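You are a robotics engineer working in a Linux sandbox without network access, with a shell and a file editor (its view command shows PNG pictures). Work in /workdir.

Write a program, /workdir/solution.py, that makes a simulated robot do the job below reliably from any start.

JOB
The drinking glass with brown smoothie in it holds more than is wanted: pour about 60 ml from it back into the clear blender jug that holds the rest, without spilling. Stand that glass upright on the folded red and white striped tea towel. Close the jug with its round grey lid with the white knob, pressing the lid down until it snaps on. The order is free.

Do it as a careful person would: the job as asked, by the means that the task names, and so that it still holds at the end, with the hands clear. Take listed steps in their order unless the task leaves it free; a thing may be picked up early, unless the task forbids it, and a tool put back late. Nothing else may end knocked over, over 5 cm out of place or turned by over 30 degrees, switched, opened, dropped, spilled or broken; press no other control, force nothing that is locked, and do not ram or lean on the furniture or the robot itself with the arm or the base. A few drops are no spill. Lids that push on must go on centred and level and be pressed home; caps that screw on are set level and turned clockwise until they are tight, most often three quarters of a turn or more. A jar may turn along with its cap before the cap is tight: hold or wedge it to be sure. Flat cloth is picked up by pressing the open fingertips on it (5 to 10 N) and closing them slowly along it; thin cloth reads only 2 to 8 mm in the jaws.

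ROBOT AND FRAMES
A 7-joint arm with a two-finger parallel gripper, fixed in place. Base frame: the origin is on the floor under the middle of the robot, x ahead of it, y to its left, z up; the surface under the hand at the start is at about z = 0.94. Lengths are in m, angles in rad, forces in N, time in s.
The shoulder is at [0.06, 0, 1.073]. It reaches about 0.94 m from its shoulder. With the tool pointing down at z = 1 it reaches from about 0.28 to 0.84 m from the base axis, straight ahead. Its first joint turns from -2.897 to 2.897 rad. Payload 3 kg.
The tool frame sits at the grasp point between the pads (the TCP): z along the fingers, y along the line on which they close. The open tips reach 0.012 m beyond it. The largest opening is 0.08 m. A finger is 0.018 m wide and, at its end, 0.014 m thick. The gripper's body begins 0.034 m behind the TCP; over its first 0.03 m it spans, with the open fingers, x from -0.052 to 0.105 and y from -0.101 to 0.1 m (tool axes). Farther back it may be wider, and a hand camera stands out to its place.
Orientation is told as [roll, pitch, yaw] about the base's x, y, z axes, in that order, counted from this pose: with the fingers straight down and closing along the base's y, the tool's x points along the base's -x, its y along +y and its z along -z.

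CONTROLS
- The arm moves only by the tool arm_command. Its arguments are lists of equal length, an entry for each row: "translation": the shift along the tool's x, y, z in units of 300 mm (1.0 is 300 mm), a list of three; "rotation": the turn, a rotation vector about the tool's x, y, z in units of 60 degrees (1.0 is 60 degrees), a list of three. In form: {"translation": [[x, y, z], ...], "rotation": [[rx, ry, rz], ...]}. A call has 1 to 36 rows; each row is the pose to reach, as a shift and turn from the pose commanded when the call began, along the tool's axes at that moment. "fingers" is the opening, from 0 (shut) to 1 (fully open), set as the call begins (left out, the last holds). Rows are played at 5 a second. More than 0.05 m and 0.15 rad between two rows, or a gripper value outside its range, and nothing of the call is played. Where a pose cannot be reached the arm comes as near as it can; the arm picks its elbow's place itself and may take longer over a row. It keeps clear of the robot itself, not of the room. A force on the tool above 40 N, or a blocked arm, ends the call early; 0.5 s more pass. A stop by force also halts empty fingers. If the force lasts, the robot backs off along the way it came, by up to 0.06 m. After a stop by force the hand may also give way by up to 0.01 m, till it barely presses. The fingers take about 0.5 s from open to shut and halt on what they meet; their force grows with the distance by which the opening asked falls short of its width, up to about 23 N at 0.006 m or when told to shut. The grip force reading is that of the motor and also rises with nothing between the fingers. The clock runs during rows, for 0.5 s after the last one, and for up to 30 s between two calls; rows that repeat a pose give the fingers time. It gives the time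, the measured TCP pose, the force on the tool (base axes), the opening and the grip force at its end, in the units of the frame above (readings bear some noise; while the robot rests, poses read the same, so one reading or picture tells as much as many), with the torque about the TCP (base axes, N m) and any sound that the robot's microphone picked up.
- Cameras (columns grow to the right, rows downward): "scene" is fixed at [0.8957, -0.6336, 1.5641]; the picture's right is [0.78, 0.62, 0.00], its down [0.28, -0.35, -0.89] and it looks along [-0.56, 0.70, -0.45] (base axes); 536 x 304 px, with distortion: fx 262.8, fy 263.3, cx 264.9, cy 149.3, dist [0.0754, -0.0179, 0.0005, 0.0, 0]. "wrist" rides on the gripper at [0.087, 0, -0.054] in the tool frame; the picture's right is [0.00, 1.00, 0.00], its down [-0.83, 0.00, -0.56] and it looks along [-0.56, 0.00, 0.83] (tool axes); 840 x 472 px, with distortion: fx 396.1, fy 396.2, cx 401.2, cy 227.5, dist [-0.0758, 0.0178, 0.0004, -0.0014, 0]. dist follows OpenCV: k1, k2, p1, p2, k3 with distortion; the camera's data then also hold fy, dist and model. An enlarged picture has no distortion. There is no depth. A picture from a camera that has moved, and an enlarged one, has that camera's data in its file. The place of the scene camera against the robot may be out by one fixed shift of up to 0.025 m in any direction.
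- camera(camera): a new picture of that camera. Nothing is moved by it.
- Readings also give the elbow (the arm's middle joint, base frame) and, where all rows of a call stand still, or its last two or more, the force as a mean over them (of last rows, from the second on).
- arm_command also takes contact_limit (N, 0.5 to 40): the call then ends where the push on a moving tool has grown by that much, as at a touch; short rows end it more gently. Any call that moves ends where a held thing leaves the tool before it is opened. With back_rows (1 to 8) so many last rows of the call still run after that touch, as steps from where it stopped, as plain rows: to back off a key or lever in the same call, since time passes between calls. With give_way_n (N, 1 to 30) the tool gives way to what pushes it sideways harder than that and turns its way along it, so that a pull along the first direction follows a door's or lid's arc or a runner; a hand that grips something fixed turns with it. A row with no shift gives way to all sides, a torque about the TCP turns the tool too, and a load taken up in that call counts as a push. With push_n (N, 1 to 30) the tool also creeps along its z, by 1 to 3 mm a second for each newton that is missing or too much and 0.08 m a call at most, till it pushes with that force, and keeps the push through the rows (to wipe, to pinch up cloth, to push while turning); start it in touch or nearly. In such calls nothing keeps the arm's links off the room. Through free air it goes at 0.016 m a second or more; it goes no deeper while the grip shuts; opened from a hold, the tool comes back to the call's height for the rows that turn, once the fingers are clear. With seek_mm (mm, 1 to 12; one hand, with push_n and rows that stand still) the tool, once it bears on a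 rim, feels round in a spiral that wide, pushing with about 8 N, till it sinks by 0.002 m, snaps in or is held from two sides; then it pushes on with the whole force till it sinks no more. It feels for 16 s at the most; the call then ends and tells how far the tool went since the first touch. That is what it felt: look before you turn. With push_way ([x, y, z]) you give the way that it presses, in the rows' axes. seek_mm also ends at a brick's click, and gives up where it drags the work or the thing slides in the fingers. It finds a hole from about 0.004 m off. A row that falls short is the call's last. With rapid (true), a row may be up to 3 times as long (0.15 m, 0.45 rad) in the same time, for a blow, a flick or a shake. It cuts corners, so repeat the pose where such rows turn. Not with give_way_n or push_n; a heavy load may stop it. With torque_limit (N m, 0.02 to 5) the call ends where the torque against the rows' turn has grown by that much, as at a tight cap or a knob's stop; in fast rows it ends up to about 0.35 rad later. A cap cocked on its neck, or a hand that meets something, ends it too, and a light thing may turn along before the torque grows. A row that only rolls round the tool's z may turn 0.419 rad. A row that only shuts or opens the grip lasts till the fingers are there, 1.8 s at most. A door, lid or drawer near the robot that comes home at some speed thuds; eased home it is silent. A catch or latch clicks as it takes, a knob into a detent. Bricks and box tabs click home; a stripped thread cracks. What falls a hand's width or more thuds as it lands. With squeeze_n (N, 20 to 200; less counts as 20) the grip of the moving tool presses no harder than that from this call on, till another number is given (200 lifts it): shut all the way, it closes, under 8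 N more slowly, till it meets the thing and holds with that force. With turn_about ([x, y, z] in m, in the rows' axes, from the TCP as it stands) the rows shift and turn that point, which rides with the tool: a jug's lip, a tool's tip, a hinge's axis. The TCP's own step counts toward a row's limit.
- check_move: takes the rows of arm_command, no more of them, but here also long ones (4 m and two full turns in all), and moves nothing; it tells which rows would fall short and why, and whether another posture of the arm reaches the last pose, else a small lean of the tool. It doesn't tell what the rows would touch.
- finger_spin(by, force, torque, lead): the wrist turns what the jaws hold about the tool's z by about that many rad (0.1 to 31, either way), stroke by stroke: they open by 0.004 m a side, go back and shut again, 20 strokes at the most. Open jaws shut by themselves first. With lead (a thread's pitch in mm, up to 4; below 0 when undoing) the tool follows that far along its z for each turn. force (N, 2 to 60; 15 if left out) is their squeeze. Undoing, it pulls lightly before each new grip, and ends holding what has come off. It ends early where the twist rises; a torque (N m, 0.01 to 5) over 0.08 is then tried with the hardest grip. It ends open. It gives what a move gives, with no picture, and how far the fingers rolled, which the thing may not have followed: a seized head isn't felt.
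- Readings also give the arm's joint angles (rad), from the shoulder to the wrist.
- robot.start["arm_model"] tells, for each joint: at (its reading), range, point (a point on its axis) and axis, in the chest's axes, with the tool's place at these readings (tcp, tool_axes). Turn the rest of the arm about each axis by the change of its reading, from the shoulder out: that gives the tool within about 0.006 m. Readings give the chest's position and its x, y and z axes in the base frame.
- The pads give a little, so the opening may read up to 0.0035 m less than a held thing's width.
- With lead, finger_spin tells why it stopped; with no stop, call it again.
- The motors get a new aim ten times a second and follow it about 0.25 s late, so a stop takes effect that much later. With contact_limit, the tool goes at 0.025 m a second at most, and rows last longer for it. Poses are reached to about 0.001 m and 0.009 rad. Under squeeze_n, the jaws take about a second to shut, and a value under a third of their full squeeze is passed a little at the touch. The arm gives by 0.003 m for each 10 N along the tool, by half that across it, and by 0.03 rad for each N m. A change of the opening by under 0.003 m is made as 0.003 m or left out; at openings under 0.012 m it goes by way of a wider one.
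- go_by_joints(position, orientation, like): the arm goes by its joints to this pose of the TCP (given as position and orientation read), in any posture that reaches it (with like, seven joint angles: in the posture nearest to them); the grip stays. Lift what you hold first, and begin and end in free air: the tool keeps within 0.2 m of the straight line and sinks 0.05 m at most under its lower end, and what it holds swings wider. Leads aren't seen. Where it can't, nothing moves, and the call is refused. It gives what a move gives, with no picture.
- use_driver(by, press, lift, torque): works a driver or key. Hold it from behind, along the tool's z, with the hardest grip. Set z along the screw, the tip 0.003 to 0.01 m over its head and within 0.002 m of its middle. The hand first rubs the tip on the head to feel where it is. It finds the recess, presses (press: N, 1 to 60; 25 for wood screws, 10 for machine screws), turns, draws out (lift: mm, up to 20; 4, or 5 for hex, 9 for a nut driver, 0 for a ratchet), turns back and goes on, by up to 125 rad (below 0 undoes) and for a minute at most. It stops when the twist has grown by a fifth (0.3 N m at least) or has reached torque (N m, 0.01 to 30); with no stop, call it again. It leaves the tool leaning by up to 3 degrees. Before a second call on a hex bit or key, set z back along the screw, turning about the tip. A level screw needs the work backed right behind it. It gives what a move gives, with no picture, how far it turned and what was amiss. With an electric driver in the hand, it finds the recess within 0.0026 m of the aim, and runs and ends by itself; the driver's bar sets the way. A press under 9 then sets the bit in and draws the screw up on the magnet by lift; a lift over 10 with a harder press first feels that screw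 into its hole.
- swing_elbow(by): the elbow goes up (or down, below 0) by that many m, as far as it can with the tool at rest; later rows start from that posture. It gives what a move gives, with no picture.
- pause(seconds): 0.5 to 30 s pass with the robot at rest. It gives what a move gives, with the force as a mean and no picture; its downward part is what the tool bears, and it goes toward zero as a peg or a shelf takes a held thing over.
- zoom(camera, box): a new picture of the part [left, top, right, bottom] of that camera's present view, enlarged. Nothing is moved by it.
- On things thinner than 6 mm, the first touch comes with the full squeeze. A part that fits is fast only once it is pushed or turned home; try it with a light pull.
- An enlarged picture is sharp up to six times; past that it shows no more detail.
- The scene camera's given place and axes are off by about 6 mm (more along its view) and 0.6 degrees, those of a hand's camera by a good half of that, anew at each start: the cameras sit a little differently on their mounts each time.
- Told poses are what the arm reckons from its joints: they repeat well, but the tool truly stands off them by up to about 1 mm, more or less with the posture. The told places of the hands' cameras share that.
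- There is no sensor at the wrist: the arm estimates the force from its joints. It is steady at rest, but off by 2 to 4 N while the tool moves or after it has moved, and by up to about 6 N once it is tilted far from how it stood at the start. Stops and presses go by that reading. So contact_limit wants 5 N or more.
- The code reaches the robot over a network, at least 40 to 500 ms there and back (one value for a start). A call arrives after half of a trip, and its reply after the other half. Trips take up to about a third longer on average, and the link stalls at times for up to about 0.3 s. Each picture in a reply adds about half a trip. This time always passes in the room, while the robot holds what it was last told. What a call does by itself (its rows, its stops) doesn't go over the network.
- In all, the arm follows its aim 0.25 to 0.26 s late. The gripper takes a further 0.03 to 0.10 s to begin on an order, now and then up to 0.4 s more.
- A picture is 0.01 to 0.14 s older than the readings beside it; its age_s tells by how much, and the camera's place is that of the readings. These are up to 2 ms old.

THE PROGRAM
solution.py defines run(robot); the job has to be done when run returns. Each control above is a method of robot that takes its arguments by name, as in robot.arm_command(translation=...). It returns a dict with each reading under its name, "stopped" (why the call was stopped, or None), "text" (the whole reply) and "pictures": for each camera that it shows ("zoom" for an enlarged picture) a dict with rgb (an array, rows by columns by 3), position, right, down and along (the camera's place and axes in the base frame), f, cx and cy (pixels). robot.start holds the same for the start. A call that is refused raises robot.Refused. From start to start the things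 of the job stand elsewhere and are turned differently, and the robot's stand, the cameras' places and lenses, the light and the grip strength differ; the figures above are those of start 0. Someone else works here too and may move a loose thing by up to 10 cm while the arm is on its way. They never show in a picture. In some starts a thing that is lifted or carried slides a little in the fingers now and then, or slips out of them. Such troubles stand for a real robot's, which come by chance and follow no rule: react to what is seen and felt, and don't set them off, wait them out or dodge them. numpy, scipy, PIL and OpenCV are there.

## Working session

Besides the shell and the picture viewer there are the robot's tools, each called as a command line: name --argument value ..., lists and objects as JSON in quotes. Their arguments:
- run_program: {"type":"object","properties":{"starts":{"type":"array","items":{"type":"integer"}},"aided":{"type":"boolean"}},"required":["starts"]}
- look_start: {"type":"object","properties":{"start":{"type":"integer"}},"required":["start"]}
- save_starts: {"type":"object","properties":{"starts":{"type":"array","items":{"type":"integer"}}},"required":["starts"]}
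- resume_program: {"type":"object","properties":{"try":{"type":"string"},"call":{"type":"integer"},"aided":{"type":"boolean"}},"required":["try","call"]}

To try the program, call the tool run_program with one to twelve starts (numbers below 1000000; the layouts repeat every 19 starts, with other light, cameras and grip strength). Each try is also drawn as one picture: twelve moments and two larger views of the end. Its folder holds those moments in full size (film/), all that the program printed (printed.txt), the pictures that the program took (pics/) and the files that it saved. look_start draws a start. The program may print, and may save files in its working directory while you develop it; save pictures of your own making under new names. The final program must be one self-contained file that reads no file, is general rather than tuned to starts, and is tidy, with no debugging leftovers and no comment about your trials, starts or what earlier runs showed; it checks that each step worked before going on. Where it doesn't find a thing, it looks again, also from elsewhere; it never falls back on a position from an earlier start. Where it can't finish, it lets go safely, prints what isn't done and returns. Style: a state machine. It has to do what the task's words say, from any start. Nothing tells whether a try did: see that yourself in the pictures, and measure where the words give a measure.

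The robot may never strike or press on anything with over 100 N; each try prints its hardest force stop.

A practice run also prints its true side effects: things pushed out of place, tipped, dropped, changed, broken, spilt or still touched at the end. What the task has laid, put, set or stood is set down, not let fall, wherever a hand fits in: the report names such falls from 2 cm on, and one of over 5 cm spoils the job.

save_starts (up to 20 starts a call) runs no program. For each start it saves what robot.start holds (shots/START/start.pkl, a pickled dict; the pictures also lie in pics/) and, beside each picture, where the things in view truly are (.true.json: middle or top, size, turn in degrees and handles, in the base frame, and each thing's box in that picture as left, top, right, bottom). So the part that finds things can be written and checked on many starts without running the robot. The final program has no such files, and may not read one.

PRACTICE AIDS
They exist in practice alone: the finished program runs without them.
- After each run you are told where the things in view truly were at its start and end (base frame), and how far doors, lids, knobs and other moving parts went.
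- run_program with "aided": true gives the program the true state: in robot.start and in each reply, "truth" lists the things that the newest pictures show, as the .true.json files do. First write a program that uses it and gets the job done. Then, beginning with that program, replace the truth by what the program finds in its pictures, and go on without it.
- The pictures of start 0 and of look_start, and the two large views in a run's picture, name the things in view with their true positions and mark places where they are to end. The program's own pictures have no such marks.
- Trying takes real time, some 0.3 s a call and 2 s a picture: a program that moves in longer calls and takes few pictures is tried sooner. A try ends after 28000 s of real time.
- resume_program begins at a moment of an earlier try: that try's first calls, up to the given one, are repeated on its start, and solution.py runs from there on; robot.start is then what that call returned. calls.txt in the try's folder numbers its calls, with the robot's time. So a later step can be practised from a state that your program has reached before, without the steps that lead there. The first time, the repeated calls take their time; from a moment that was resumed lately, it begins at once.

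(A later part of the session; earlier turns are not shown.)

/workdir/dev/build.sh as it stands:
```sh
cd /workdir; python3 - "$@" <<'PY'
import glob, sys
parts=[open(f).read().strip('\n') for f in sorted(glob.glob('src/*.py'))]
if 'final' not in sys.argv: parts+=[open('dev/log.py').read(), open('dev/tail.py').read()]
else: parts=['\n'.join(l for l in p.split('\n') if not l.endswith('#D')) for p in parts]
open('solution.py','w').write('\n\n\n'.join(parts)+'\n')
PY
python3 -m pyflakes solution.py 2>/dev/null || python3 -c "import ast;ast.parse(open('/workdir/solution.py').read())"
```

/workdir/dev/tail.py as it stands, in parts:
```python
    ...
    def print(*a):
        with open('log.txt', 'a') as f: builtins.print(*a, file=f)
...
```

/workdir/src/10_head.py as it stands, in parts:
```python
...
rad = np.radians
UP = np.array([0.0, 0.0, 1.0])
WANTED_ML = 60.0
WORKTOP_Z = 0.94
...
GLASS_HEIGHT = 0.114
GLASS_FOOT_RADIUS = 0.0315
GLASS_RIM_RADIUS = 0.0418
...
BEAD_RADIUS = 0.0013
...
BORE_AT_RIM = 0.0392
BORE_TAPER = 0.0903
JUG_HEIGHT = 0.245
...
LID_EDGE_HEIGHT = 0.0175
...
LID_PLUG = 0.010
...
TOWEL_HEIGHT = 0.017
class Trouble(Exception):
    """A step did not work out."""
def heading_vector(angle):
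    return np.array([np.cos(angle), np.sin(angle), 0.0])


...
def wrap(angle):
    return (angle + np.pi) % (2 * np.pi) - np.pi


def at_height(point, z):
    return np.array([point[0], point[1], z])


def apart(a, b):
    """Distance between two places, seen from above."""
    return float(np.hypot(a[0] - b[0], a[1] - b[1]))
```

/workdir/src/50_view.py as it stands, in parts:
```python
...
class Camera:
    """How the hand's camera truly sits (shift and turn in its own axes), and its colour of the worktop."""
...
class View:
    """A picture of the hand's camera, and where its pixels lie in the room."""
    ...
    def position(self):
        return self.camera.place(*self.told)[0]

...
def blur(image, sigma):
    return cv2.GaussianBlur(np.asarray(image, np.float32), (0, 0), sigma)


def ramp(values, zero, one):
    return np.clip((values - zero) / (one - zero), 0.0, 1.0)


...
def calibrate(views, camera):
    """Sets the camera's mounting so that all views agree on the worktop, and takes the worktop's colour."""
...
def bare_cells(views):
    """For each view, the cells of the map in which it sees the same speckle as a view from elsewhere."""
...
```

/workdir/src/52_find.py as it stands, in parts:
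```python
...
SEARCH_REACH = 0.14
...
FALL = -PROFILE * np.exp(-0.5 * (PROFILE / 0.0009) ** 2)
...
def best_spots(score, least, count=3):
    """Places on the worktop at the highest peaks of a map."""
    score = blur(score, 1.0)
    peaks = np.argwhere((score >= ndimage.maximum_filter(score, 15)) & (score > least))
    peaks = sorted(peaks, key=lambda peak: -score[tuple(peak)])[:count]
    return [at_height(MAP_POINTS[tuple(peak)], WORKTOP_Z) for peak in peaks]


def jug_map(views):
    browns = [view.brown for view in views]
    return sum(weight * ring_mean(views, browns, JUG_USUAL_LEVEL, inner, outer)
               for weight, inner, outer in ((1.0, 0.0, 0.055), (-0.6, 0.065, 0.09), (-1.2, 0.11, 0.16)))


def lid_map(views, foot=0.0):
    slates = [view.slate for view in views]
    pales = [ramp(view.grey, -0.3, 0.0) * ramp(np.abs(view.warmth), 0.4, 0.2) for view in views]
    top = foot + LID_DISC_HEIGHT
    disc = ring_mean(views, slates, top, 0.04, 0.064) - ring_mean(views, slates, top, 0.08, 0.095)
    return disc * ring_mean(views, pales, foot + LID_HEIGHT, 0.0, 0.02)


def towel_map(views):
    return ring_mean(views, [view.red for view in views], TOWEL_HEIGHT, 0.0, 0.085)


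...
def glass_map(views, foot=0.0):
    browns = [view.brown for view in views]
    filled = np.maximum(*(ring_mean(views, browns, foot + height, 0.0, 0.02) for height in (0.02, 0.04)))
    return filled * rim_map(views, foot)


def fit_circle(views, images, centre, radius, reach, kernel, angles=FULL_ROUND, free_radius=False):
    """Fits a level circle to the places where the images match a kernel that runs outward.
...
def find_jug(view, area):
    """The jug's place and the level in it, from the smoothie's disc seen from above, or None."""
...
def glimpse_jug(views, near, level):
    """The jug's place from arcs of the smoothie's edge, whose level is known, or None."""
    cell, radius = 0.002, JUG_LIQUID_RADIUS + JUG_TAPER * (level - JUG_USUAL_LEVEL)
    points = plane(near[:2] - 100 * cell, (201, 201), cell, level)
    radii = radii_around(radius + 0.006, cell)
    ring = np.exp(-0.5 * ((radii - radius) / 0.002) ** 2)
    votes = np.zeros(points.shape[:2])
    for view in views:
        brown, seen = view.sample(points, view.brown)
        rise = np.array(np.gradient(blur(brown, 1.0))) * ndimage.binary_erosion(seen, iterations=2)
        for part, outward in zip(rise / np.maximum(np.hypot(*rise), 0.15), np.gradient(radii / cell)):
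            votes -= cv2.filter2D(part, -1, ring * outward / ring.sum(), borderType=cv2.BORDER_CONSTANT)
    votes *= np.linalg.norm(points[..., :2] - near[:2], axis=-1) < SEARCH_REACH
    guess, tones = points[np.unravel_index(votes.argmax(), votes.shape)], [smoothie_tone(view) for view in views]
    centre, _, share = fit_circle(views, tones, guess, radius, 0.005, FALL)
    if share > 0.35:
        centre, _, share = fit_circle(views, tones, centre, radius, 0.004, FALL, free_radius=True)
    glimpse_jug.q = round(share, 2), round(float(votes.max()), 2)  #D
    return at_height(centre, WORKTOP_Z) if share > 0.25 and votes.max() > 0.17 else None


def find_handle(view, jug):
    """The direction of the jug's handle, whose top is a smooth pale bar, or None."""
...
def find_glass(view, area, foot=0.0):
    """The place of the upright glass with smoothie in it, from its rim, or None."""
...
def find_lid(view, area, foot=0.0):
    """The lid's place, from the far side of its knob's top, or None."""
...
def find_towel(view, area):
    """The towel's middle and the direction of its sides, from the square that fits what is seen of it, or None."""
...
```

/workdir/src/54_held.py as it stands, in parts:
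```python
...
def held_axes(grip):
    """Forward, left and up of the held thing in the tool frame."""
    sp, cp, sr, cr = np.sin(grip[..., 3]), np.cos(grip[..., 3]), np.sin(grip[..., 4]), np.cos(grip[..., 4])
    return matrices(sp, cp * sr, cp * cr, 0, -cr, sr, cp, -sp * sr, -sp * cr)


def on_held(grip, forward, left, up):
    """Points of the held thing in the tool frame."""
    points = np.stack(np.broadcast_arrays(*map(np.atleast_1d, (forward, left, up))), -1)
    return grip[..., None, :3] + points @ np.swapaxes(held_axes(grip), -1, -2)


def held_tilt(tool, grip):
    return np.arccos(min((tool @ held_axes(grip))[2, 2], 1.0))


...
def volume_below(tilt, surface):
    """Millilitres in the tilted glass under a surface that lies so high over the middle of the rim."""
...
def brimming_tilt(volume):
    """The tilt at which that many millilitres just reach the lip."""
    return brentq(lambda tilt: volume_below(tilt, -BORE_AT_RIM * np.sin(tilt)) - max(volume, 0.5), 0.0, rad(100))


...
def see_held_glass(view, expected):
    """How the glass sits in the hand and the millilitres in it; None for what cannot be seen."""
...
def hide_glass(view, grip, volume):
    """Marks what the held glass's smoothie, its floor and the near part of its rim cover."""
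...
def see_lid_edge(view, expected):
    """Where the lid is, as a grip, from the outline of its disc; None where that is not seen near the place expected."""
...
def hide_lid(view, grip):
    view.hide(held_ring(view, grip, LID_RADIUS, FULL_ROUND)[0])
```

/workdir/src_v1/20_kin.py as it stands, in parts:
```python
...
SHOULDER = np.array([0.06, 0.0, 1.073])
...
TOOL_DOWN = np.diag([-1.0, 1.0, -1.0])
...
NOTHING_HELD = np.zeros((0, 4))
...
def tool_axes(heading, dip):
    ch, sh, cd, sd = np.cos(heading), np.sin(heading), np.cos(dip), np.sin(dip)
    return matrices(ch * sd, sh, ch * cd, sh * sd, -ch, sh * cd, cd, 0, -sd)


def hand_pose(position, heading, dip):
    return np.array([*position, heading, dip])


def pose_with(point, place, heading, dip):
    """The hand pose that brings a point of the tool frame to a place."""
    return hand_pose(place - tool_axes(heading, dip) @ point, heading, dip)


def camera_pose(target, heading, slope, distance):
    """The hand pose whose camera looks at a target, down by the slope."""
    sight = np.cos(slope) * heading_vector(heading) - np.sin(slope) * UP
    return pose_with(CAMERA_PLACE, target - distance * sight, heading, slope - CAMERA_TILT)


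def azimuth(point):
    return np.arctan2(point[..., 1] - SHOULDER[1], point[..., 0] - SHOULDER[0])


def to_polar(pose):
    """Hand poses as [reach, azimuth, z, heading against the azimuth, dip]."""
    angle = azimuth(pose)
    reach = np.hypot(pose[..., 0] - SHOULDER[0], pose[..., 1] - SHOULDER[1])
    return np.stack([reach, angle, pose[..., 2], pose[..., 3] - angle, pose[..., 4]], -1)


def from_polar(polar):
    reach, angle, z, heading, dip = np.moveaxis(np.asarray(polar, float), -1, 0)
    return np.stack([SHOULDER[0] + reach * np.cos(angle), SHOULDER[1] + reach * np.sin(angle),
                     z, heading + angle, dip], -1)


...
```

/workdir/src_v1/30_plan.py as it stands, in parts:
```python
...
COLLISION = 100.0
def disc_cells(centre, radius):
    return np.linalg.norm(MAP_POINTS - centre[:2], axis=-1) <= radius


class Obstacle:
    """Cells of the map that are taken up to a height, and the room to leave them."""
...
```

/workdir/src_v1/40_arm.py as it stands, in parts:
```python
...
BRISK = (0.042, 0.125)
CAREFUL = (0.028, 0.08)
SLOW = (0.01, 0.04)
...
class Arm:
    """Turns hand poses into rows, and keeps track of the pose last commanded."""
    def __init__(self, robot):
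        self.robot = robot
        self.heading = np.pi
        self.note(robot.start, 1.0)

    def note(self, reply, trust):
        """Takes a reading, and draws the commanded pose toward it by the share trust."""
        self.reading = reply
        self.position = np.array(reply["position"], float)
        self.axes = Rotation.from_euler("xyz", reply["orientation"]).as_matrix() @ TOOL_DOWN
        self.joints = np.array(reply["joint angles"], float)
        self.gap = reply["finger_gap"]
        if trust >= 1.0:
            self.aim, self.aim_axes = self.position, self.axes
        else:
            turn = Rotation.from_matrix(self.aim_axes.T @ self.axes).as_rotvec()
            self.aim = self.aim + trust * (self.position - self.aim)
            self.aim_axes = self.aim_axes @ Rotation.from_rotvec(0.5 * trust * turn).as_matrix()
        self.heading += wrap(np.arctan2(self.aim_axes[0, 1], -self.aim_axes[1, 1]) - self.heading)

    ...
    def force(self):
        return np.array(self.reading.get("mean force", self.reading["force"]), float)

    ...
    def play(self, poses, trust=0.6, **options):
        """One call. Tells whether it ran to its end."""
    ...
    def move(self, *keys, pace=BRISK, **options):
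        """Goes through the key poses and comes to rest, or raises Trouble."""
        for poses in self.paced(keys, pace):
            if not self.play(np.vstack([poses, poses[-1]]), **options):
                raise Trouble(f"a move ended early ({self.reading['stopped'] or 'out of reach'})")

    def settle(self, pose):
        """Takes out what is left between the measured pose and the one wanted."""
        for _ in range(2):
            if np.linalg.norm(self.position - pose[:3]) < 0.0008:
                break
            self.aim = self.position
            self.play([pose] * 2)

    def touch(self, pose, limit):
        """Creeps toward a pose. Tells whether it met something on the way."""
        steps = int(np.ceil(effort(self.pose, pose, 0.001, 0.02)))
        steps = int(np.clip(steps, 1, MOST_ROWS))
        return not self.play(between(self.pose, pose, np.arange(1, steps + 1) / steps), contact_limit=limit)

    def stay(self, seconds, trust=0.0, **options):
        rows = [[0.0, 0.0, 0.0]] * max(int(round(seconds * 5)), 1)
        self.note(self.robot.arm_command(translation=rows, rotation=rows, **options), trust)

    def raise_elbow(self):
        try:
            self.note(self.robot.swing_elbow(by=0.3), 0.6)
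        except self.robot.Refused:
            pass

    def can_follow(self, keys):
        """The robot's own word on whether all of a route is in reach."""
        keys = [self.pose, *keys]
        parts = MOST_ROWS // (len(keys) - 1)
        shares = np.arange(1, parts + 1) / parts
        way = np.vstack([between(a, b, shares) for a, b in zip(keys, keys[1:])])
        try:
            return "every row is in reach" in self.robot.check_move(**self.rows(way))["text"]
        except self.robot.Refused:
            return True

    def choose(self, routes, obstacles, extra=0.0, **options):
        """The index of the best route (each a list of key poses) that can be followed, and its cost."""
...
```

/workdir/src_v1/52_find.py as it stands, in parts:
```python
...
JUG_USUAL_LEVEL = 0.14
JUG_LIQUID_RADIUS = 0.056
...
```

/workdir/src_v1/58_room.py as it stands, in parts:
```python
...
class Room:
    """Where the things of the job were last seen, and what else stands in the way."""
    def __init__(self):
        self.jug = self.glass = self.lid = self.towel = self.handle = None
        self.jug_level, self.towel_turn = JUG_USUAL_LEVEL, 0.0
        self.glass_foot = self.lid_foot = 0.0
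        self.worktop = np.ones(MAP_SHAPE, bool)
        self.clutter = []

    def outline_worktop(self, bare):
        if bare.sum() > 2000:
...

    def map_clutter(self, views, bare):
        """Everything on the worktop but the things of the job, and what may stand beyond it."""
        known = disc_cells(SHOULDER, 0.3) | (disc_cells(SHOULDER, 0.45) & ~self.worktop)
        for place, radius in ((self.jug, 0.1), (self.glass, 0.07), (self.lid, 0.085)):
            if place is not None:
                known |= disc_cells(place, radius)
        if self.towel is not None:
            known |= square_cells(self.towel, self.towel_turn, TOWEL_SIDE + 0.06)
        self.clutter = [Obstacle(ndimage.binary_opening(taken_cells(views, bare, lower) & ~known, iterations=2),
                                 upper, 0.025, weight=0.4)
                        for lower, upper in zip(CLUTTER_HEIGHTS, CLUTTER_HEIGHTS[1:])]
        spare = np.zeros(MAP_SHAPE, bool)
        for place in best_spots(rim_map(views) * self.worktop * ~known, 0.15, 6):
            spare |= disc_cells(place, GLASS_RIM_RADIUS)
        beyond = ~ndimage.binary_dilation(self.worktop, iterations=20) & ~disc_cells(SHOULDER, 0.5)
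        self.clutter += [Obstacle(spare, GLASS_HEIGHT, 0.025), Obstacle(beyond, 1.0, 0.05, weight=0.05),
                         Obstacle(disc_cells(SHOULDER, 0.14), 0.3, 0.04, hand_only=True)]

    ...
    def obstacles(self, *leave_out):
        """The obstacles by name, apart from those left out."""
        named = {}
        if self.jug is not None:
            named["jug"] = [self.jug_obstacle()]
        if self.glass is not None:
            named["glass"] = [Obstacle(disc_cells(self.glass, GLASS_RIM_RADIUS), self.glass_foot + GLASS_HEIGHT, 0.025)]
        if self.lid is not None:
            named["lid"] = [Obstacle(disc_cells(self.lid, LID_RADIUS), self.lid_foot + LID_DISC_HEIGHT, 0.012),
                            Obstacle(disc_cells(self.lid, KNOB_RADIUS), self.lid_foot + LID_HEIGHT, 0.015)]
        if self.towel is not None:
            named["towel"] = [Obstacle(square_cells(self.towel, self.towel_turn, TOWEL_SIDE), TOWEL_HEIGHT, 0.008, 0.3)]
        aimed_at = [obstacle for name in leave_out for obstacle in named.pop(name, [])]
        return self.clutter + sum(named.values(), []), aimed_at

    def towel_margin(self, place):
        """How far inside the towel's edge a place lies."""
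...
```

```bash
cd /workdir && python3 - <<'EOF'
s=open('src/52_find.py').read()
old=s[s.index("    centre, _, share = fit_circle(views, tones, guess, radius, 0.005, FALL)"):s.index("    glimpse_jug.q")]
new='''    centre, fitted, share = fit_circle(views, tones, guess, radius, 0.005, FALL, free_radius=True)
    if share < 0.42 or abs(fitted - radius) > 0.003:
        centre, _, share = fit_circle(views, tones, guess, radius, 0.005, FALL)
'''
s=s.replace(old,new); open('src/52_find.py','w').write(s)

s=open('src/40_arm.py').read()
s=s.replace('''        self.heading = np.pi
        self.note(robot.start, 1.0)''','''        self.heading = np.pi
        self.sounds = ""
        self.note(robot.start, 1.0)''')
s=s.replace('''        self.gap = reply["finger_gap"]
''','''        self.gap = reply["finger_gap"]
        self.sounds += str(reply.get("heard") or "")
''')
s=s.replace('''    def can_follow(self, keys):''','''    def unwind(self, pose, joints):
        """Goes to a pose in free air, in the posture nearest to these joint angles."""
        angles = Rotation.from_matrix(tool_axes(*pose[3:]) @ TOOL_DOWN.T).as_euler("xyz")
        try:
            self.note(self.robot.go_by_joints(position=pose[:3].tolist(), orientation=angles.tolist(), like=joints), 1.0)
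            self.heading = pose[3] + wrap(self.heading - pose[3])
        except self.robot.Refused:
            self.raise_elbow()
            self.move(pose)

    def can_follow(self, keys):''')
open('src/40_arm.py','w').write(s)
EOF
cat > src/60_job.py <<'EOF'
# ---------------------------------------------------------------- the job

TRAVEL_Z = WORKTOP_Z + JUG_HEIGHT + 0.09
SIDE_HEADINGS = rad(np.r_[10:50:5, 50:151:10])
TOP_HEADINGS = rad(np.arange(80, 281, 20))
SWEEPS = ((-56, -28, 0, 28), (-70, -42, -14, 14, 42), (-84, -63, -35, -7, 21, 56))
GLASS_DIP = rad(14)
GLASS_GRASP_HEIGHT = 0.046
GLASS_GRASP_AHEAD = 0.009
KNOB_GRASP_HEIGHT = 0.0375
LID_SEAT = JUG_HEIGHT - LID_PLUG
LID_GRIP = np.array([0.0, 0.0, KNOB_GRASP_HEIGHT - LID_EDGE_HEIGHT, rad(90), 0.0])
LID_BALLS = np.array([[0.05 * np.cos(a), 0.05 * np.sin(a), 0.02, 0.02] for a in rad(np.arange(0, 360, 45))])
HELD_GAPS = {"glass": (0.06, 0.0785), "lid": (0.028, 0.048)}
POUR_CLEARANCE = 0.02
POUR_LEAD = 0.02
POUR_PACE = (0.004, rad(0.8))
POUR_SECONDS = 2.5
POUR_RESERVE_ML = 9.0
POUR_TOLERANCE_ML = 3.5
MOST_POURS = 7
MOST_REGRASPS = 3
MOST_TROUBLES = 10
MOST_STEPS = 150


def raised(pose, z=TRAVEL_Z):
    return hand_pose(at_height(pose, max(pose[2], z)), *pose[3:])


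def shifted(pose, up=0.0, back=0.0, left=0.0):
    shift = up * UP - back * heading_vector(pose[3]) + left * heading_vector(pose[3] + np.pi / 2)
    return hand_pose(pose[:3] + shift, *pose[3:])


def around(place, reach=SEARCH_REACH):
    return disc_cells(place, reach)


def pour_lag(volume):
    """How far past brimming the thick smoothie needs to be tilted to run down to that volume in time."""
    return rad(2.65 + 0.04 * max(38.0 - volume, 0.0))


class Job:
    """The state machine. Each state is a method that does one step, checks it and names the next state."""

    def __init__(self, robot):
        self.robot, self.arm, self.camera, self.room = robot, Arm(robot), Camera(), Room()
        self.held = self.grip = self.first_grip = self.taken_from = None
        self.full_ml = self.left_ml = None
        self.extra_lag = 0.0
        self.poured = self.stood = self.closed = False
        self.surveys = self.pours = self.regrasps = self.troubles = 0

    def run(self):
        state = self.survey
        for _ in range(MOST_STEPS):
            print(state.__name__, self.arm.reading["t"])  #D
            self.robot.tag = state.__name__  #D
            try:
                state = state()
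            except (Trouble, self.robot.Refused, ValueError) as trouble:
                if not isinstance(trouble, Trouble): import traceback; print(traceback.format_exc())  #D
                print(f"{state.__name__}: {trouble}")
                self.troubles += 1
                state = self.recover if self.troubles <= MOST_TROUBLES + 3 else None
            if state is None:
                break
        self.report()

    def report(self):
        steps = (("pouring", self.poured), ("standing the glass on the towel", self.stood), ("closing the jug", self.closed))
        left = [name for name, done in steps if not done]
        if self.full_ml is not None:
            print(f"Poured about {self.full_ml - self.left_ml:.0f} ml.")
        print("Not done: " + ", ".join(left) + "." if left else "The job is done.")

    def next_step(self):
        if not (self.poured and self.stood):
            return self.take_glass
        return self.inspect if self.closed else self.take_lid

    # ------------------------------------------------------------ looking and travelling

    def look(self):
        picture = self.robot.camera(camera="wrist")["pictures"]["wrist"]
        return View(picture, self.camera, self.arm.position, self.arm.axes, self.arm.gap)

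    def held_balls(self):
        if self.held == "glass":
            return np.column_stack([on_held(self.grip, 0.0, 0.0, np.array([-0.025, -0.055, -0.082])), [0.045, 0.038, 0.034]])
        return LID_BALLS if self.held == "lid" else NOTHING_HELD

    def travel(self, plans, extra=0.0, aim=(), aimed_legs=0):
        """Picks the best of the plans (lists of poses), goes to its first pose and tells which it was."""
        obstacles, aimed_at = self.room.obstacles(*aim)
        for _ in range(2):
            here, routes = self.arm.pose, []
            for goal, *rest in plans:
                reach, angle, z, heading, dip = to_polar(raised(goal))
                inner = from_polar([np.clip(reach, 0.4, 0.6), angle, z, max(heading, rad(55)), dip])
                routes += [[here, goal, goal, *rest], [here, raised(goal), goal, *rest],
                           [raised(here), raised(goal), goal, *rest], [raised(here, here[2] + 0.08), inner, goal, *rest]]
            index, cost = self.arm.choose(routes, obstacles, np.repeat(np.broadcast_to(extra, len(plans)), 4),
                                          held=self.held_balls(), aimed_at=aimed_at, last_legs=aimed_legs)
            print('   route', index, round(cost, 2), None if index is None else np.degrees(to_polar(routes[index][2])[3]).round())  #D
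            if cost < 0.8 * COLLISION:
                self.arm.move(*routes[index][:3], pace=CAREFUL if self.held == "glass" else BRISK)
                return index // 4
            self.arm.raise_elbow()
        raise Trouble("no clear way was found")

    def look_down(self, point, distance=0.31):
        """A picture of a point, from as nearly straight above as the arm gets."""
        choices = list(itertools.product(rad(np.arange(35, 171, 15)), (90, 80, 70, 60)))
        self.travel([[camera_pose(point, azimuth(point) + heading, rad(slope), distance)] for heading, slope in choices],
                    [(90 - slope) / 7 for _, slope in choices])
        return self.look()

    def close_in(self, name, turns, way, aimed_legs, see):
        """Goes to the first two poses on the way to a thing and looks from each, until it stays put. Gives the heading."""
        for _ in range(4):
            headings = azimuth(getattr(self.room, name)) + turns
            heading = headings[self.travel([way(heading) for heading in headings], aim=[name], aimed_legs=aimed_legs)]
            if see() > 0.02:
                continue
            far, near = way(heading)[:2]
            self.arm.move(near, pace=CAREFUL)
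            if see() <= 0.02:
                return heading
            self.arm.move(raised(self.arm.pose, far[2]), pace=CAREFUL)
        raise Trouble(f"the {name} does not stay in one place")

    # ------------------------------------------------------------ survey

    def sweep(self):
        """Pictures of the whole worktop from above; each survey takes them from other places."""
        arm, side = self.arm, 1 if azimuth(self.arm.pose) > 0 else -1
        inner = [from_polar([0.34, angle, WORKTOP_Z + 0.5, np.pi, rad(80)]) for angle in side * rad([42, 0, -42])]
        if self.surveys:
            self.travel([inner[:1]])
        arm.unwind(inner[0], [side * rad(42), -0.29, 0.0, 1.33, 0.0, 2.26, 0.0])
        views = [self.look()]
        for pose in inner[1:]:
            arm.move(pose)
            views.append(self.look())
        for angle in rad(SWEEPS[self.surveys % len(SWEEPS)])[::side]:
            eye = at_height(SHOULDER + 0.68 * heading_vector(angle), WORKTOP_Z + 0.48)
            if self.room.worktop[around(eye, 0.15)].mean() > 0.5:
                arm.move(camera_pose(eye, angle + rad(60), rad(85), 0.0))
                views.append(self.look())
        self.surveys += 1
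        return views

    def survey(self):
        room, views = self.room, self.sweep()
        for _ in range(2):
            calibrate(views, self.camera)
        bare = bare_cells(views)
        room.outline_worktop(bare.any(0))
        room.find_things(views)
        room.map_clutter(views, bare)
        if room.lid is not None and room.lid_foot > LID_SEAT / 2:
            room.jug = room.lid
        elif not any(self.see_jug(spot) for spot in room.jug_spots(views, bare.any(0))):
            room.jug = None
        print('   found', room.glass, room.glass_foot, room.lid, room.lid_foot, room.towel, room.jug, room.jug_level, room.handle, self.camera.error)  #D
        missing = [name for name in ("glass", "towel", "lid", "jug") if getattr(room, name) is None]
        if missing:
            raise Trouble("not found: " + ", ".join(missing))
        if not (self.poured and self.stood):
            for place, side in ((room.towel, -1), (room.towel, 1), (room.glass, 1), (room.glass, -1)):
                views.append(self.look_down(place + 0.14 * heading_vector(azimuth(place) + side * rad(135)), 0.45))
        room.map_clutter(views, bare_cells(views))
        self.stood = room.glass_on_towel()
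        return self.next_step()

    def see_jug(self, guess):
        """Looks into the open jug near a place for where it stands, its level and its handle. Tells whether it is there."""
        room = self.room
        for aside in (0.0, 0.04, -0.04, 0.02):
            view = self.look_down(guess + JUG_USUAL_LEVEL * UP + aside * heading_vector(azimuth(guess) + np.pi / 2))
            found = find_jug(view, around(guess))
            print('   jug', found)  #D
            if found is not None:
                moved, guess = apart(found[0], guess), found[0]
                (room.jug, room.jug_level), room.handle = found, find_handle(view, guess)
                if moved < 0.03:
                    return True
        return False

    # ------------------------------------------------------------ the glass

    def see_glass(self):
        """Finds the standing glass anew and tells by how much it has moved."""
        room = self.room
        place = find_glass(self.look(), around(room.glass), room.glass_foot)
        if place is None:
            raise Trouble("the glass is not where it was")
        moved, room.glass = apart(place, room.glass), place
        print('   glass', place, round(moved, 4))  #D
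        return moved

    def take_glass(self):
        arm, room = self.arm, self.room

        def way(heading):
            foot = hand_pose(room.glass + room.glass_foot * UP, heading, GLASS_DIP)
            return [shifted(foot, *stop) for stop in ((0.18, 0.16), (0.09, 0.075), (GLASS_GRASP_HEIGHT, 0.04),
                                                      (GLASS_GRASP_HEIGHT, GLASS_GRASP_AHEAD), (0.2, GLASS_GRASP_AHEAD))]

        *_, before, grasp, lifted = way(self.close_in("glass", SIDE_HEADINGS, way, 4, self.see_glass))
        arm.move(before, pace=CAREFUL)
        arm.settle(before)
        arm.move(grasp, pace=SLOW)
        arm.stay(1.2, fingers=0.0)
        rim = room.glass + (room.glass_foot + GLASS_HEIGHT - BEAD_RADIUS) * UP
        self.grip = np.r_[(rim - grasp[:3]) @ tool_axes(*grasp[3:]), GLASS_DIP, 0.0]
        self.check_glass(self.look(), "glass")
        self.held, self.first_grip, self.stood = "glass", self.grip, False
        self.taken_from, room.glass = room.glass + room.glass_foot * UP, None
        arm.move(lifted, pace=CAREFUL)
        self.check_glass(self.look())
        return self.stand_glass if self.poured else self.carry_glass

    def check_hold(self, name):
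        least, most = HELD_GAPS[name]
        if not least < self.arm.gap < most:
            raise Trouble(f"the {name} is not in the hand")

    def check_glass(self, view, name="glass"):
        """Reads anew how the glass sits in the hand. Gives the millilitres in it, where they can be read."""
        self.check_hold(name)
        grip, volume = see_held_glass(view, self.grip)
        if grip is None:
            raise Trouble("the glass is not seen in the hand")
        print('   grip', (grip[:3] * 1000).round(1), np.degrees(grip[3:]).round(1), self.arm.gap, 'tilt', np.degrees(held_tilt(view.tool, grip)).round(1), 'V', volume and round(volume, 1), see_held_glass.q)  #D
        self.grip = grip
        return volume

    def look_past_glass(self):
        view = self.look()
        self.check_glass(view)
        hide_glass(view, self.grip, 130.0 if self.left_ml is None else self.left_ml)
        return view

    def glass_has_slid(self):
        def at_pads(grip):
            return on_held(grip, 0.0, 0.0, GLASS_GRASP_HEIGHT - GLASS_HEIGHT)[0]

        slide = (at_pads(self.grip) - at_pads(self.first_grip)) @ held_axes(self.grip)
        return slide[0] > 0.005 or np.linalg.norm(slide) > 0.012

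    def pour_pose(self, heading, tilt, back=0.0, left=0.0):
        """The glass tilted with its lip over the jug's mouth and its foot clear of the jug's rim."""
        height = JUG_HEIGHT + POUR_CLEARANCE + GLASS_HEIGHT * max(np.cos(tilt + BORE_TAPER), 0.0)
        lip = on_held(self.grip, GLASS_RIM_RADIUS, 0.0, 0.0)[0]
        return shifted(pose_with(lip, self.room.jug, heading, self.grip[3] + tilt), height, POUR_LEAD + back, left)

    def tip(self, tilt, pace=CAREFUL, **offsets):
        *_, heading, dip = self.arm.pose
        tilts = np.linspace(dip - self.grip[3], tilt, int(abs(tilt - dip + self.grip[3]) / rad(8)) + 2)
        self.arm.move(*(self.pour_pose(heading, angle, **offsets) for angle in tilts[1:]), pace=pace)

    def read_volume(self, expected):
        """The millilitres in the glass: a reading that agrees with what is expected or with one at another tilt."""
        readings = []
        for tilt in rad([0, 18, 36]):
            self.tip(min(tilt, 0.6 * brimming_tilt(min(max([expected or 0.0, *readings]) or 200.0, 350.0))))
            self.arm.stay(0.8, trust=0.6)
            volume = self.check_glass(self.look())
            if volume is not None:
                agreeing = [other for other in readings if abs(other - volume) < 6.0]
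                if agreeing or (expected is not None and abs(expected - volume) < 6.0):
                    return (agreeing or [volume])[0]
                readings.append(volume)
        if not readings:
            raise Trouble("the level in the glass cannot be read")
        return float(np.median(readings + ([] if expected is None else [expected])))

    def carry_glass(self):
        """Brings the glass over the jug and reads how much it holds."""
        plans = [[self.pour_pose(heading, tilt) for tilt in rad([0, 30, 60, 90])]
                 for heading in azimuth(self.room.jug) + SIDE_HEADINGS]
        self.travel(plans, aim=["jug"], aimed_legs=3)
        self.left_ml = self.read_volume(self.left_ml)
        if not self.pours:
            self.full_ml, self.first_level = self.left_ml, self.room.jug_level
        return self.pour

    def sight_jug(self):
        """Finds the jug past the half tilted glass and tells by how much it has moved."""
        room = self.room
        for back, left in ((0.02, 0.0), (0.1, 0.06), (0.1, -0.06), (-0.05, 0.0)):
            self.tip(min(rad(45), brimming_tilt(self.left_ml) - rad(15)), back=back, left=left)
            place = glimpse_jug([self.look_past_glass()], room.jug, room.jug_level)
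            print('   jug seen', None if place is None else (place - room.jug).round(4), glimpse_jug.q)  #D
            if place is not None:
                return room.move_jug(place)
        room.doubt("jug")
        raise Trouble("the jug is not where it was")

    def pour(self):
        """One careful tip: the first stops short of the amount, the next ones make it up."""
        arm, target = self.arm, max(self.full_ml - WANTED_ML, 0.0)
        excess = self.left_ml - target
        if excess < POUR_TOLERANCE_ML or self.pours >= MOST_POURS:
            self.poured = True
            return self.stand_glass
        if self.glass_has_slid() and self.regrasps < MOST_REGRASPS:
            self.regrasps += 1
            return self.stand_glass
        if self.sight_jug() > 0.02:
            arm.move(hand_pose(arm.pose[:3] + 0.05 * UP, arm.heading, self.grip[3]), pace=CAREFUL)
            return self.carry_glass
        aim = target + POUR_RESERVE_ML * (excess > 2 * POUR_RESERVE_ML)
        self.tip(brimming_tilt(self.left_ml) - rad(3))
        self.check_glass(self.look())
        self.pours += 1
        self.tip(brimming_tilt(aim) + pour_lag(aim) + self.extra_lag, POUR_PACE)
        arm.stay(POUR_SECONDS, trust=0.6)
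        view = self.look()
        self.tip(rad(45) if aim > 150 else rad(30))
        self.check_glass(view)
        reached = held_tilt(view.tool, self.grip)
        expected = min(volume_below(reached - pour_lag(aim) - self.extra_lag, -BORE_AT_RIM * np.sin(reached - pour_lag(aim) - self.extra_lag)), self.left_ml)
        self.left_ml = expected
        self.left_ml = self.read_volume(expected)
        self.extra_lag = np.clip(reached - brimming_tilt(self.left_ml) - pour_lag(self.left_ml), rad(-1.5), rad(3.0))
        self.room.jug_level = self.first_level + 1e-6 * (self.full_ml - self.left_ml) / (np.pi * JUG_LIQUID_RADIUS ** 2)
        print('   POUR aim', round(aim, 1), 'reached', np.degrees(reached).round(2), 'expected', round(expected, 1), 'left', round(self.left_ml, 1), 'extra lag', np.degrees(self.extra_lag).round(2), 'poured', round(self.full_ml - self.left_ml, 1))  #D
        return self.pour

    def glass_way(self, spot, heading):
        """Poses that bring the upright glass down on a spot, and the hand away from it."""
        foot = on_held(self.grip, 0.0, 0.0, BEAD_RADIUS - GLASS_HEIGHT)[0]
        rest = pose_with(foot, spot, heading, self.grip[3])
        return [shifted(rest, *stop) for stop in ((0.14, 0.12), (0.06, 0.07), (0.02, 0.0), (0.0, 0.0),
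                                                  (0.0, 0.04), (0.045, 0.07), (0.14, 0.12))]

    def see_towel(self):
        """Finds the towel past the held glass and tells by how much it has moved."""
        room = self.room
        found = find_towel(self.look_past_glass(), around(room.towel))
        print('   towel', found and (found[0] - room.towel).round(4), getattr(find_towel, 'q', None))  #D
        if found is None:
            room.doubt("towel")
            raise Trouble("the towel is not where it was")
        moved = apart(found[0], room.towel)
        if moved > 0.015:
            room.towel, room.towel_turn = found
        return moved

    def stand_glass(self):
        room = self.room
        heading = self.close_in("towel", SIDE_HEADINGS, lambda heading: self.glass_way(room.towel + TOWEL_HEIGHT * UP, heading),
                                6, self.see_towel)
        self.set_glass_down(room.towel + TOWEL_HEIGHT * UP, heading)
        self.see_glass()
        self.stood = room.glass_on_towel()
        return self.next_step()

    def set_glass_down(self, spot, heading):
        arm, room = self.arm, self.room
        arm.move(self.glass_way(spot, heading)[2], pace=CAREFUL)
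        self.check_glass(self.look())
        self.lower(self.glass_way(spot, heading)[3], 0.012)
        self.let_go()
        room.glass, room.glass_foot = at_height(spot, WORKTOP_Z), spot[2] - WORKTOP_Z
        here = arm.pose
        arm.move(shifted(here, 0.0, 0.04), pace=SLOW)
        arm.move(shifted(here, 0.045, 0.07), shifted(here, 0.14, 0.12), pace=CAREFUL)

    def lower(self, rest, slack):
        """Lowers what is held until it is borne, which has to be at most slack above the pose of rest."""
        arm, height = self.arm, np.inf
        arm.move(shifted(rest, 0.012), pace=SLOW)
        arm.settle(shifted(rest, 0.012))
        for _ in range(4):
            touched = arm.touch(shifted(rest, -0.009), 6.0)
            sunk, height = height - (arm.position[2] - rest[2]), arm.position[2] - rest[2]
            print('   touch', touched, round(height, 4), arm.force, arm.sounds)  #D
            self.check_hold(self.held)
            if not touched or height < 0.003 or sunk < 0.0015:
                break
        if not touched or height > slack:
            raise Trouble(f"the {self.held} does not come to rest where it should")

    def let_go(self):
        self.arm.stay(1.0, fingers=1.0)
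        self.held = None

    # ------------------------------------------------------------ the lid

    def see_lid(self):
        """Finds the lying lid anew and tells by how much it has moved."""
        room, view = self.room, self.look()
        place = find_lid(view, around(room.lid), room.lid_foot)
        if place is None:
            raise Trouble("the lid is not where it was")
        moved, room.lid = apart(place, room.lid), place
        print('   lid', place, round(moved, 4))  #D
        return moved

    def take_lid(self):
        arm, room = self.arm, self.room
        if room.lid_foot < LID_SEAT / 2:
            if not self.see_jug(room.jug):
                raise Trouble("the jug is not where it was")
            print('   JUG SAYS', round((room.jug_level - self.first_level) * 10100, 1), 'handle', room.handle)  #D

        def way(heading):
            foot = hand_pose(room.lid + room.lid_foot * UP, heading, rad(90))
            return [shifted(foot, *stop) for stop in ((0.22 - 0.4 * room.lid_foot, -0.03), (0.1, 0.0), (KNOB_GRASP_HEIGHT, 0.0))]

        _, above, grasp = way(self.close_in("lid", TOP_HEADINGS, way, 1, self.see_lid))
        arm.move(shifted(grasp, 0.015), pace=CAREFUL)
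        arm.move(grasp, pace=SLOW)
        arm.settle(grasp)
        arm.stay(1.2, fingers=0.0)
        self.check_hold("lid")
        self.held, self.grip = "lid", LID_GRIP
        self.taken_from, room.lid = room.lid + room.lid_foot * UP, None
        arm.move(above, pace=CAREFUL)
        self.look_past_lid()
        return self.seat_lid

    def look_past_lid(self):
        """Reads anew how the lid sits in the hand, and gives the picture."""
        self.check_hold("lid")
        view = self.look()
        grip = see_lid_edge(view, self.grip)
        if grip is None:
            raise Trouble("the lid is not seen in the hand")
        print('   lid grip', (grip[:3] * 1000).round(1), np.degrees(grip[3:]).round(1), self.arm.gap, see_lid_edge.q)  #D
        hide_lid(view, grip)
        self.grip = grip
        return view

    def lid_over(self, spot, heading):
        """The pose in which the held lid lies level with its foot on a spot."""
        dip = self.grip[3] if abs(self.grip[3] - LID_GRIP[3]) > rad(2) else LID_GRIP[3]
        return pose_with(self.grip[:3], spot + LID_EDGE_HEIGHT * UP, heading, dip)

    def seat_lid(self):
        """Looks at the jug from both sides of the lid, then lowers the lid into its mouth."""
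        arm, room = self.arm, self.room

        def way(heading):
            seated = self.lid_over(room.jug + LID_SEAT * UP, heading)
            return [shifted(seated, *stop) for stop in ((0.07, 0.03, 0.13), (0.07, 0.03, -0.13), (0.035, 0.0, 0.0), (0.0, 0.0, 0.0))]

        headings = azimuth(room.jug) + TOP_HEADINGS
        heading = headings[self.travel([way(heading) for heading in headings], aim=["jug"], aimed_legs=2)]
        views = [self.look_past_lid()]
        arm.move(way(heading)[1])
        views.append(self.look_past_lid())
        place = glimpse_jug(views[1:], room.jug, room.jug_level)
        both = glimpse_jug(views, room.jug, room.jug_level)
        print('   jug seen', None if place is None else (place - room.jug).round(4), None if both is None else (both - room.jug).round(4), glimpse_jug.q)  #D
        if both is None:
            room.doubt("jug")
            raise Trouble("the jug is not where it was")
        if apart(both, room.jug) > 0.004 and room.move_jug(both) > 0.02:
            return self.seat_lid
        arm.move(way(heading)[2], pace=CAREFUL)
        self.look_past_lid()
        arm.sounds, self.unloaded = "", arm.force
        self.lower(way(heading)[3], 0.004)
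        return self.press_lid

    def press_lid(self):
        arm, room = self.arm, self.room
        for push in (15, 22, 30):
            if "snap" not in arm.sounds:
                arm.stay(2.0, push_n=push)
                print('   push', arm.position, arm.force, arm.sounds)  #D
        for _ in range(4):
            load = arm.force[2] - self.unloaded[2]
            if load > 3.0:
                arm.aim = arm.position
                arm.play([shifted(arm.pose, 0.00035 * load)] * 3, trust=1.0)
        if "snap" not in arm.sounds:
            raise Trouble("the lid has not snapped on")
        self.let_go()
        room.lid, room.lid_foot = room.jug, LID_SEAT
        here = arm.pose
        arm.move(shifted(here, 0.03), pace=SLOW)
        arm.move(shifted(here, 0.065))
        view = self.look()
        edge = see_lid_edge(view, np.r_[(room.jug + (LID_SEAT + LID_EDGE_HEIGHT) * UP - view.tcp) @ view.tool, here[4], 0.0])
        print('   lid on', None if edge is None else ((view.tcp + view.tool @ edge[:3] - room.jug - (LID_SEAT + LID_EDGE_HEIGHT) * UP).round(4), np.degrees(held_tilt(view.tool, edge)).round(1)), see_lid_edge.q)  #D
        self.closed = True
        return self.next_step()

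    # ------------------------------------------------------------ the end, and what goes wrong

    def inspect(self):
        """A last look at the glass and the towel, from above and with the hand clear."""
        room = self.room
        view = self.look_down(room.glass + 0.05 * UP, 0.4)
        glass, towel = find_glass(view, around(room.glass), TOWEL_HEIGHT), find_towel(view, around(room.towel))
        print('   inspect', glass, towel)  #D
        if glass is None or towel is None:
            raise Trouble("the glass is not seen on the towel")
        room.glass, (room.towel, room.towel_turn) = glass, towel
        if not room.glass_on_towel():
            raise Trouble("the glass does not stand on the towel")
        return None

    def recover(self):
        """Gets clear, sets down what is in the hand, and starts again with a new survey."""
        arm = self.arm
        arm.stay(0.4, trust=1.0)
        if self.held is None or not HELD_GAPS[self.held][0] < arm.gap < HELD_GAPS[self.held][1]:
            self.let_go()
            if arm.pose[2] < TRAVEL_Z:
                arm.move(hand_pose(arm.aim - 0.05 * arm.aim_axes[:, 2], *arm.pose[3:]), pace=SLOW)
                arm.move(raised(arm.pose, min(arm.pose[2] + 0.12, TRAVEL_Z)), pace=CAREFUL)
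            return self.survey if self.troubles <= MOST_TROUBLES else None
        arm.move(hand_pose(arm.aim + 0.06 * UP, arm.heading, self.grip[3]), pace=CAREFUL)
        return self.put_glass_back if self.held == "glass" else self.put_lid_back

    def put_glass_back(self):
        spot = self.taken_from
        headings = azimuth(spot) + SIDE_HEADINGS
        heading = headings[self.travel([self.glass_way(spot, heading) for heading in headings], aim=["towel"], aimed_legs=6)]
        self.set_glass_down(spot, heading)
        return self.recover

    def put_lid_back(self):
        arm, spot = self.arm, self.taken_from
        headings = azimuth(spot) + TOP_HEADINGS
        plans = [[shifted(self.lid_over(spot, heading), height) for height in (0.1, 0.02)] for heading in headings]
        heading = headings[self.travel(plans, aim=["jug"], aimed_legs=1)]
        arm.move(shifted(self.lid_over(spot, heading), 0.025), pace=CAREFUL)
        self.lower(self.lid_over(spot, heading), 0.02)
        self.let_go()
        return self.recover


def run(robot):
    Job(robot).run()
EOF
python3 - <<'EOF'
s=open('/workdir/src/58_room.py').read()
s=s.replace('''        self.clutter = []

''','''        self.clutter, self.doubts = [], []

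''')
s=s.replace('''    def map_clutter(self, views, bare):''','''    def find_things(self, views):
        """Finds the towel, the glass (on the worktop or the towel) and the lid (on the worktop or the jug)."""
        area = ndimage.binary_dilation(self.worktop, iterations=6)

        def search(finder, score, least, *foot):
            for spot in best_spots(score * area, least):
                for view in sorted(views, key=lambda view: apart(view.position, spot))[:4]:
                    found = finder(view, disc_cells(spot, 0.03), *foot)
                    if found is not None:
                        return found
            return None

        self.doubts = []
        self.towel, self.towel_turn = search(find_towel, towel_map(views), 0.25) or (None, 0.0)
        for self.glass_foot in (0.0, TOWEL_HEIGHT):
            self.glass = search(find_glass, glass_map(views, self.glass_foot), 0.03, self.glass_foot)
            if self.glass is not None and (self.towel is None or self.towel_margin(self.glass) < 0):
                break
        for self.lid_foot in (0.0, JUG_HEIGHT - LID_PLUG):
            self.lid = search(find_lid, lid_map(views, self.lid_foot), 0.3, self.lid_foot)
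            if self.lid is not None:
                break

    def jug_spots(self, views, bare):
        """Likely places of the jug: brown discs at its level with bare worktop around them."""
        alone = ramp(blur(bare, 20.0) - blur(bare, 5.0), 0.0, 0.25)
        return best_spots(jug_map(views) * ndimage.binary_erosion(self.worktop, iterations=12) * alone, 0.15)

    def move_jug(self, place):
        moved, self.jug = apart(place, self.jug), place
        if moved > 0.02:
            self.handle = None
        return moved

    def doubt(self, name):
        """Keeps a wider berth of a thing that has gone from its place."""
        height = JUG_HEIGHT if name == "jug" else TOWEL_HEIGHT
        self.doubts.append(Obstacle(disc_cells(getattr(self, name), 0.2), height, 0.02, weight=0.2))

    def map_clutter(self, views, bare):''')
s=s.replace('return self.clutter + sum(','return self.clutter + self.doubts + sum(')
s=s.rstrip('\n')+'''

    def glass_on_towel(self):
        return self.towel_margin(self.glass) > GLASS_FOOT_RADIUS + 0.01
'''
open('/workdir/src/58_room.py','w').write(s)
EOF
sh dev/build.sh
```

```text
(no output)
```

run_program --starts '[43,44]' --aided true

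```text
start 43: the program ran to its end; ended at 303 s after 150 calls; force stops 2, the hardest at 40 N; side effects: glass is still touched; picture: runs/013_start43/film.png
truly, at the start (base frame, m): patterned glass middle [0.592, -0.1, 0.997], turned 174.0 degrees; blender jug middle [0.399, 0.342, 1.063], turned 70.0 degrees; folded tea towel middle [0.383, -0.203, 0.948], turned -167.0 degrees
truly, at the end (base frame, m): patterned glass middle [0.579, -0.1, 1.394], turned 142.0 degrees; blender jug middle [0.399, 0.342, 1.063], turned 70.0 degrees; folded tea towel middle [0.402, -0.221, 0.948], turned -160.0 degrees; blender lid middle [0.58, -0.27, 0.964], turned -90.0 degrees
truly, parts that move: drive coupling turns from 0 (shut) to 360 (open) degrees: 0 at the start, 0 to 0 on the way, 0 at the end; pulse button slides from 0 (shut) to 4 (open) mm: -0 at the start, -0 to -0 on the way, -0 at the end; blender speed dial turns from 0 (shut) to 135 (open) degrees: 0 at the start, 0 to 0 on the way, 0 at the end

start 44: the program ran to its end; ended at 883 s after 432 calls; force stops 0; side effects: none; picture: runs/013_start44/film.png
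truly, at the start (base frame, m): patterned glass middle [0.612, 0.06, 0.997], turned -68.0 degrees; blender jug middle [0.537, 0.285, 1.063], turned 48.0 degrees; folded tea towel middle [0.365, -0.084, 0.948], turned 164.0 degrees
truly, at the end (base frame, m): patterned glass middle [0.612, 0.06, 0.997], turned -68.0 degrees; blender jug middle [0.537, 0.285, 1.063], turned 48.0 degrees; folded tea towel middle [0.365, -0.084, 0.948], turned 164.0 degrees; blender lid middle [0.58, -0.27, 0.964], turned -90.0 degrees; spinach leaf middle [0.568, -0.374, 0.959], turned 21.0 degrees; spinach leaf middle [0.567, -0.441, 0.959], turned 38.0 degrees; spinach leaf middle [0.493, -0.413, 0.96], turned -101.0 degrees; jabuticaba berry middle [0.733, -0.428, 0.957], turned 98.0 degrees; jabuticaba berry middle [0.714, -0.444, 0.957], turned 146.0 degrees; jabuticaba berry middle [0.753, -0.439, 0.956], turned 52.0 degrees; berry dish middle [0.735, -0.455, 0.96], turned -90.0 degrees; wooden board middle [0.535, -0.472, 0.948], turned -90.0 degrees; jabuticaba berry middle [0.734, -0.458, 0.956], turned -88.0 degrees
truly, parts that move: drive coupling turns from 0 (shut) to 360 (open) degrees: 0 at the start, 0 to 0 on the way, 0 at the end; pulse button slides from 0 (shut) to 4 (open) mm: -0 at the start, -0 to -0 on the way, -0 at the end; blender speed dial turns from 0 (shut) to 135 (open) degrees: 0 at the start, 0 to 0 on the way, 0 at the end
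```

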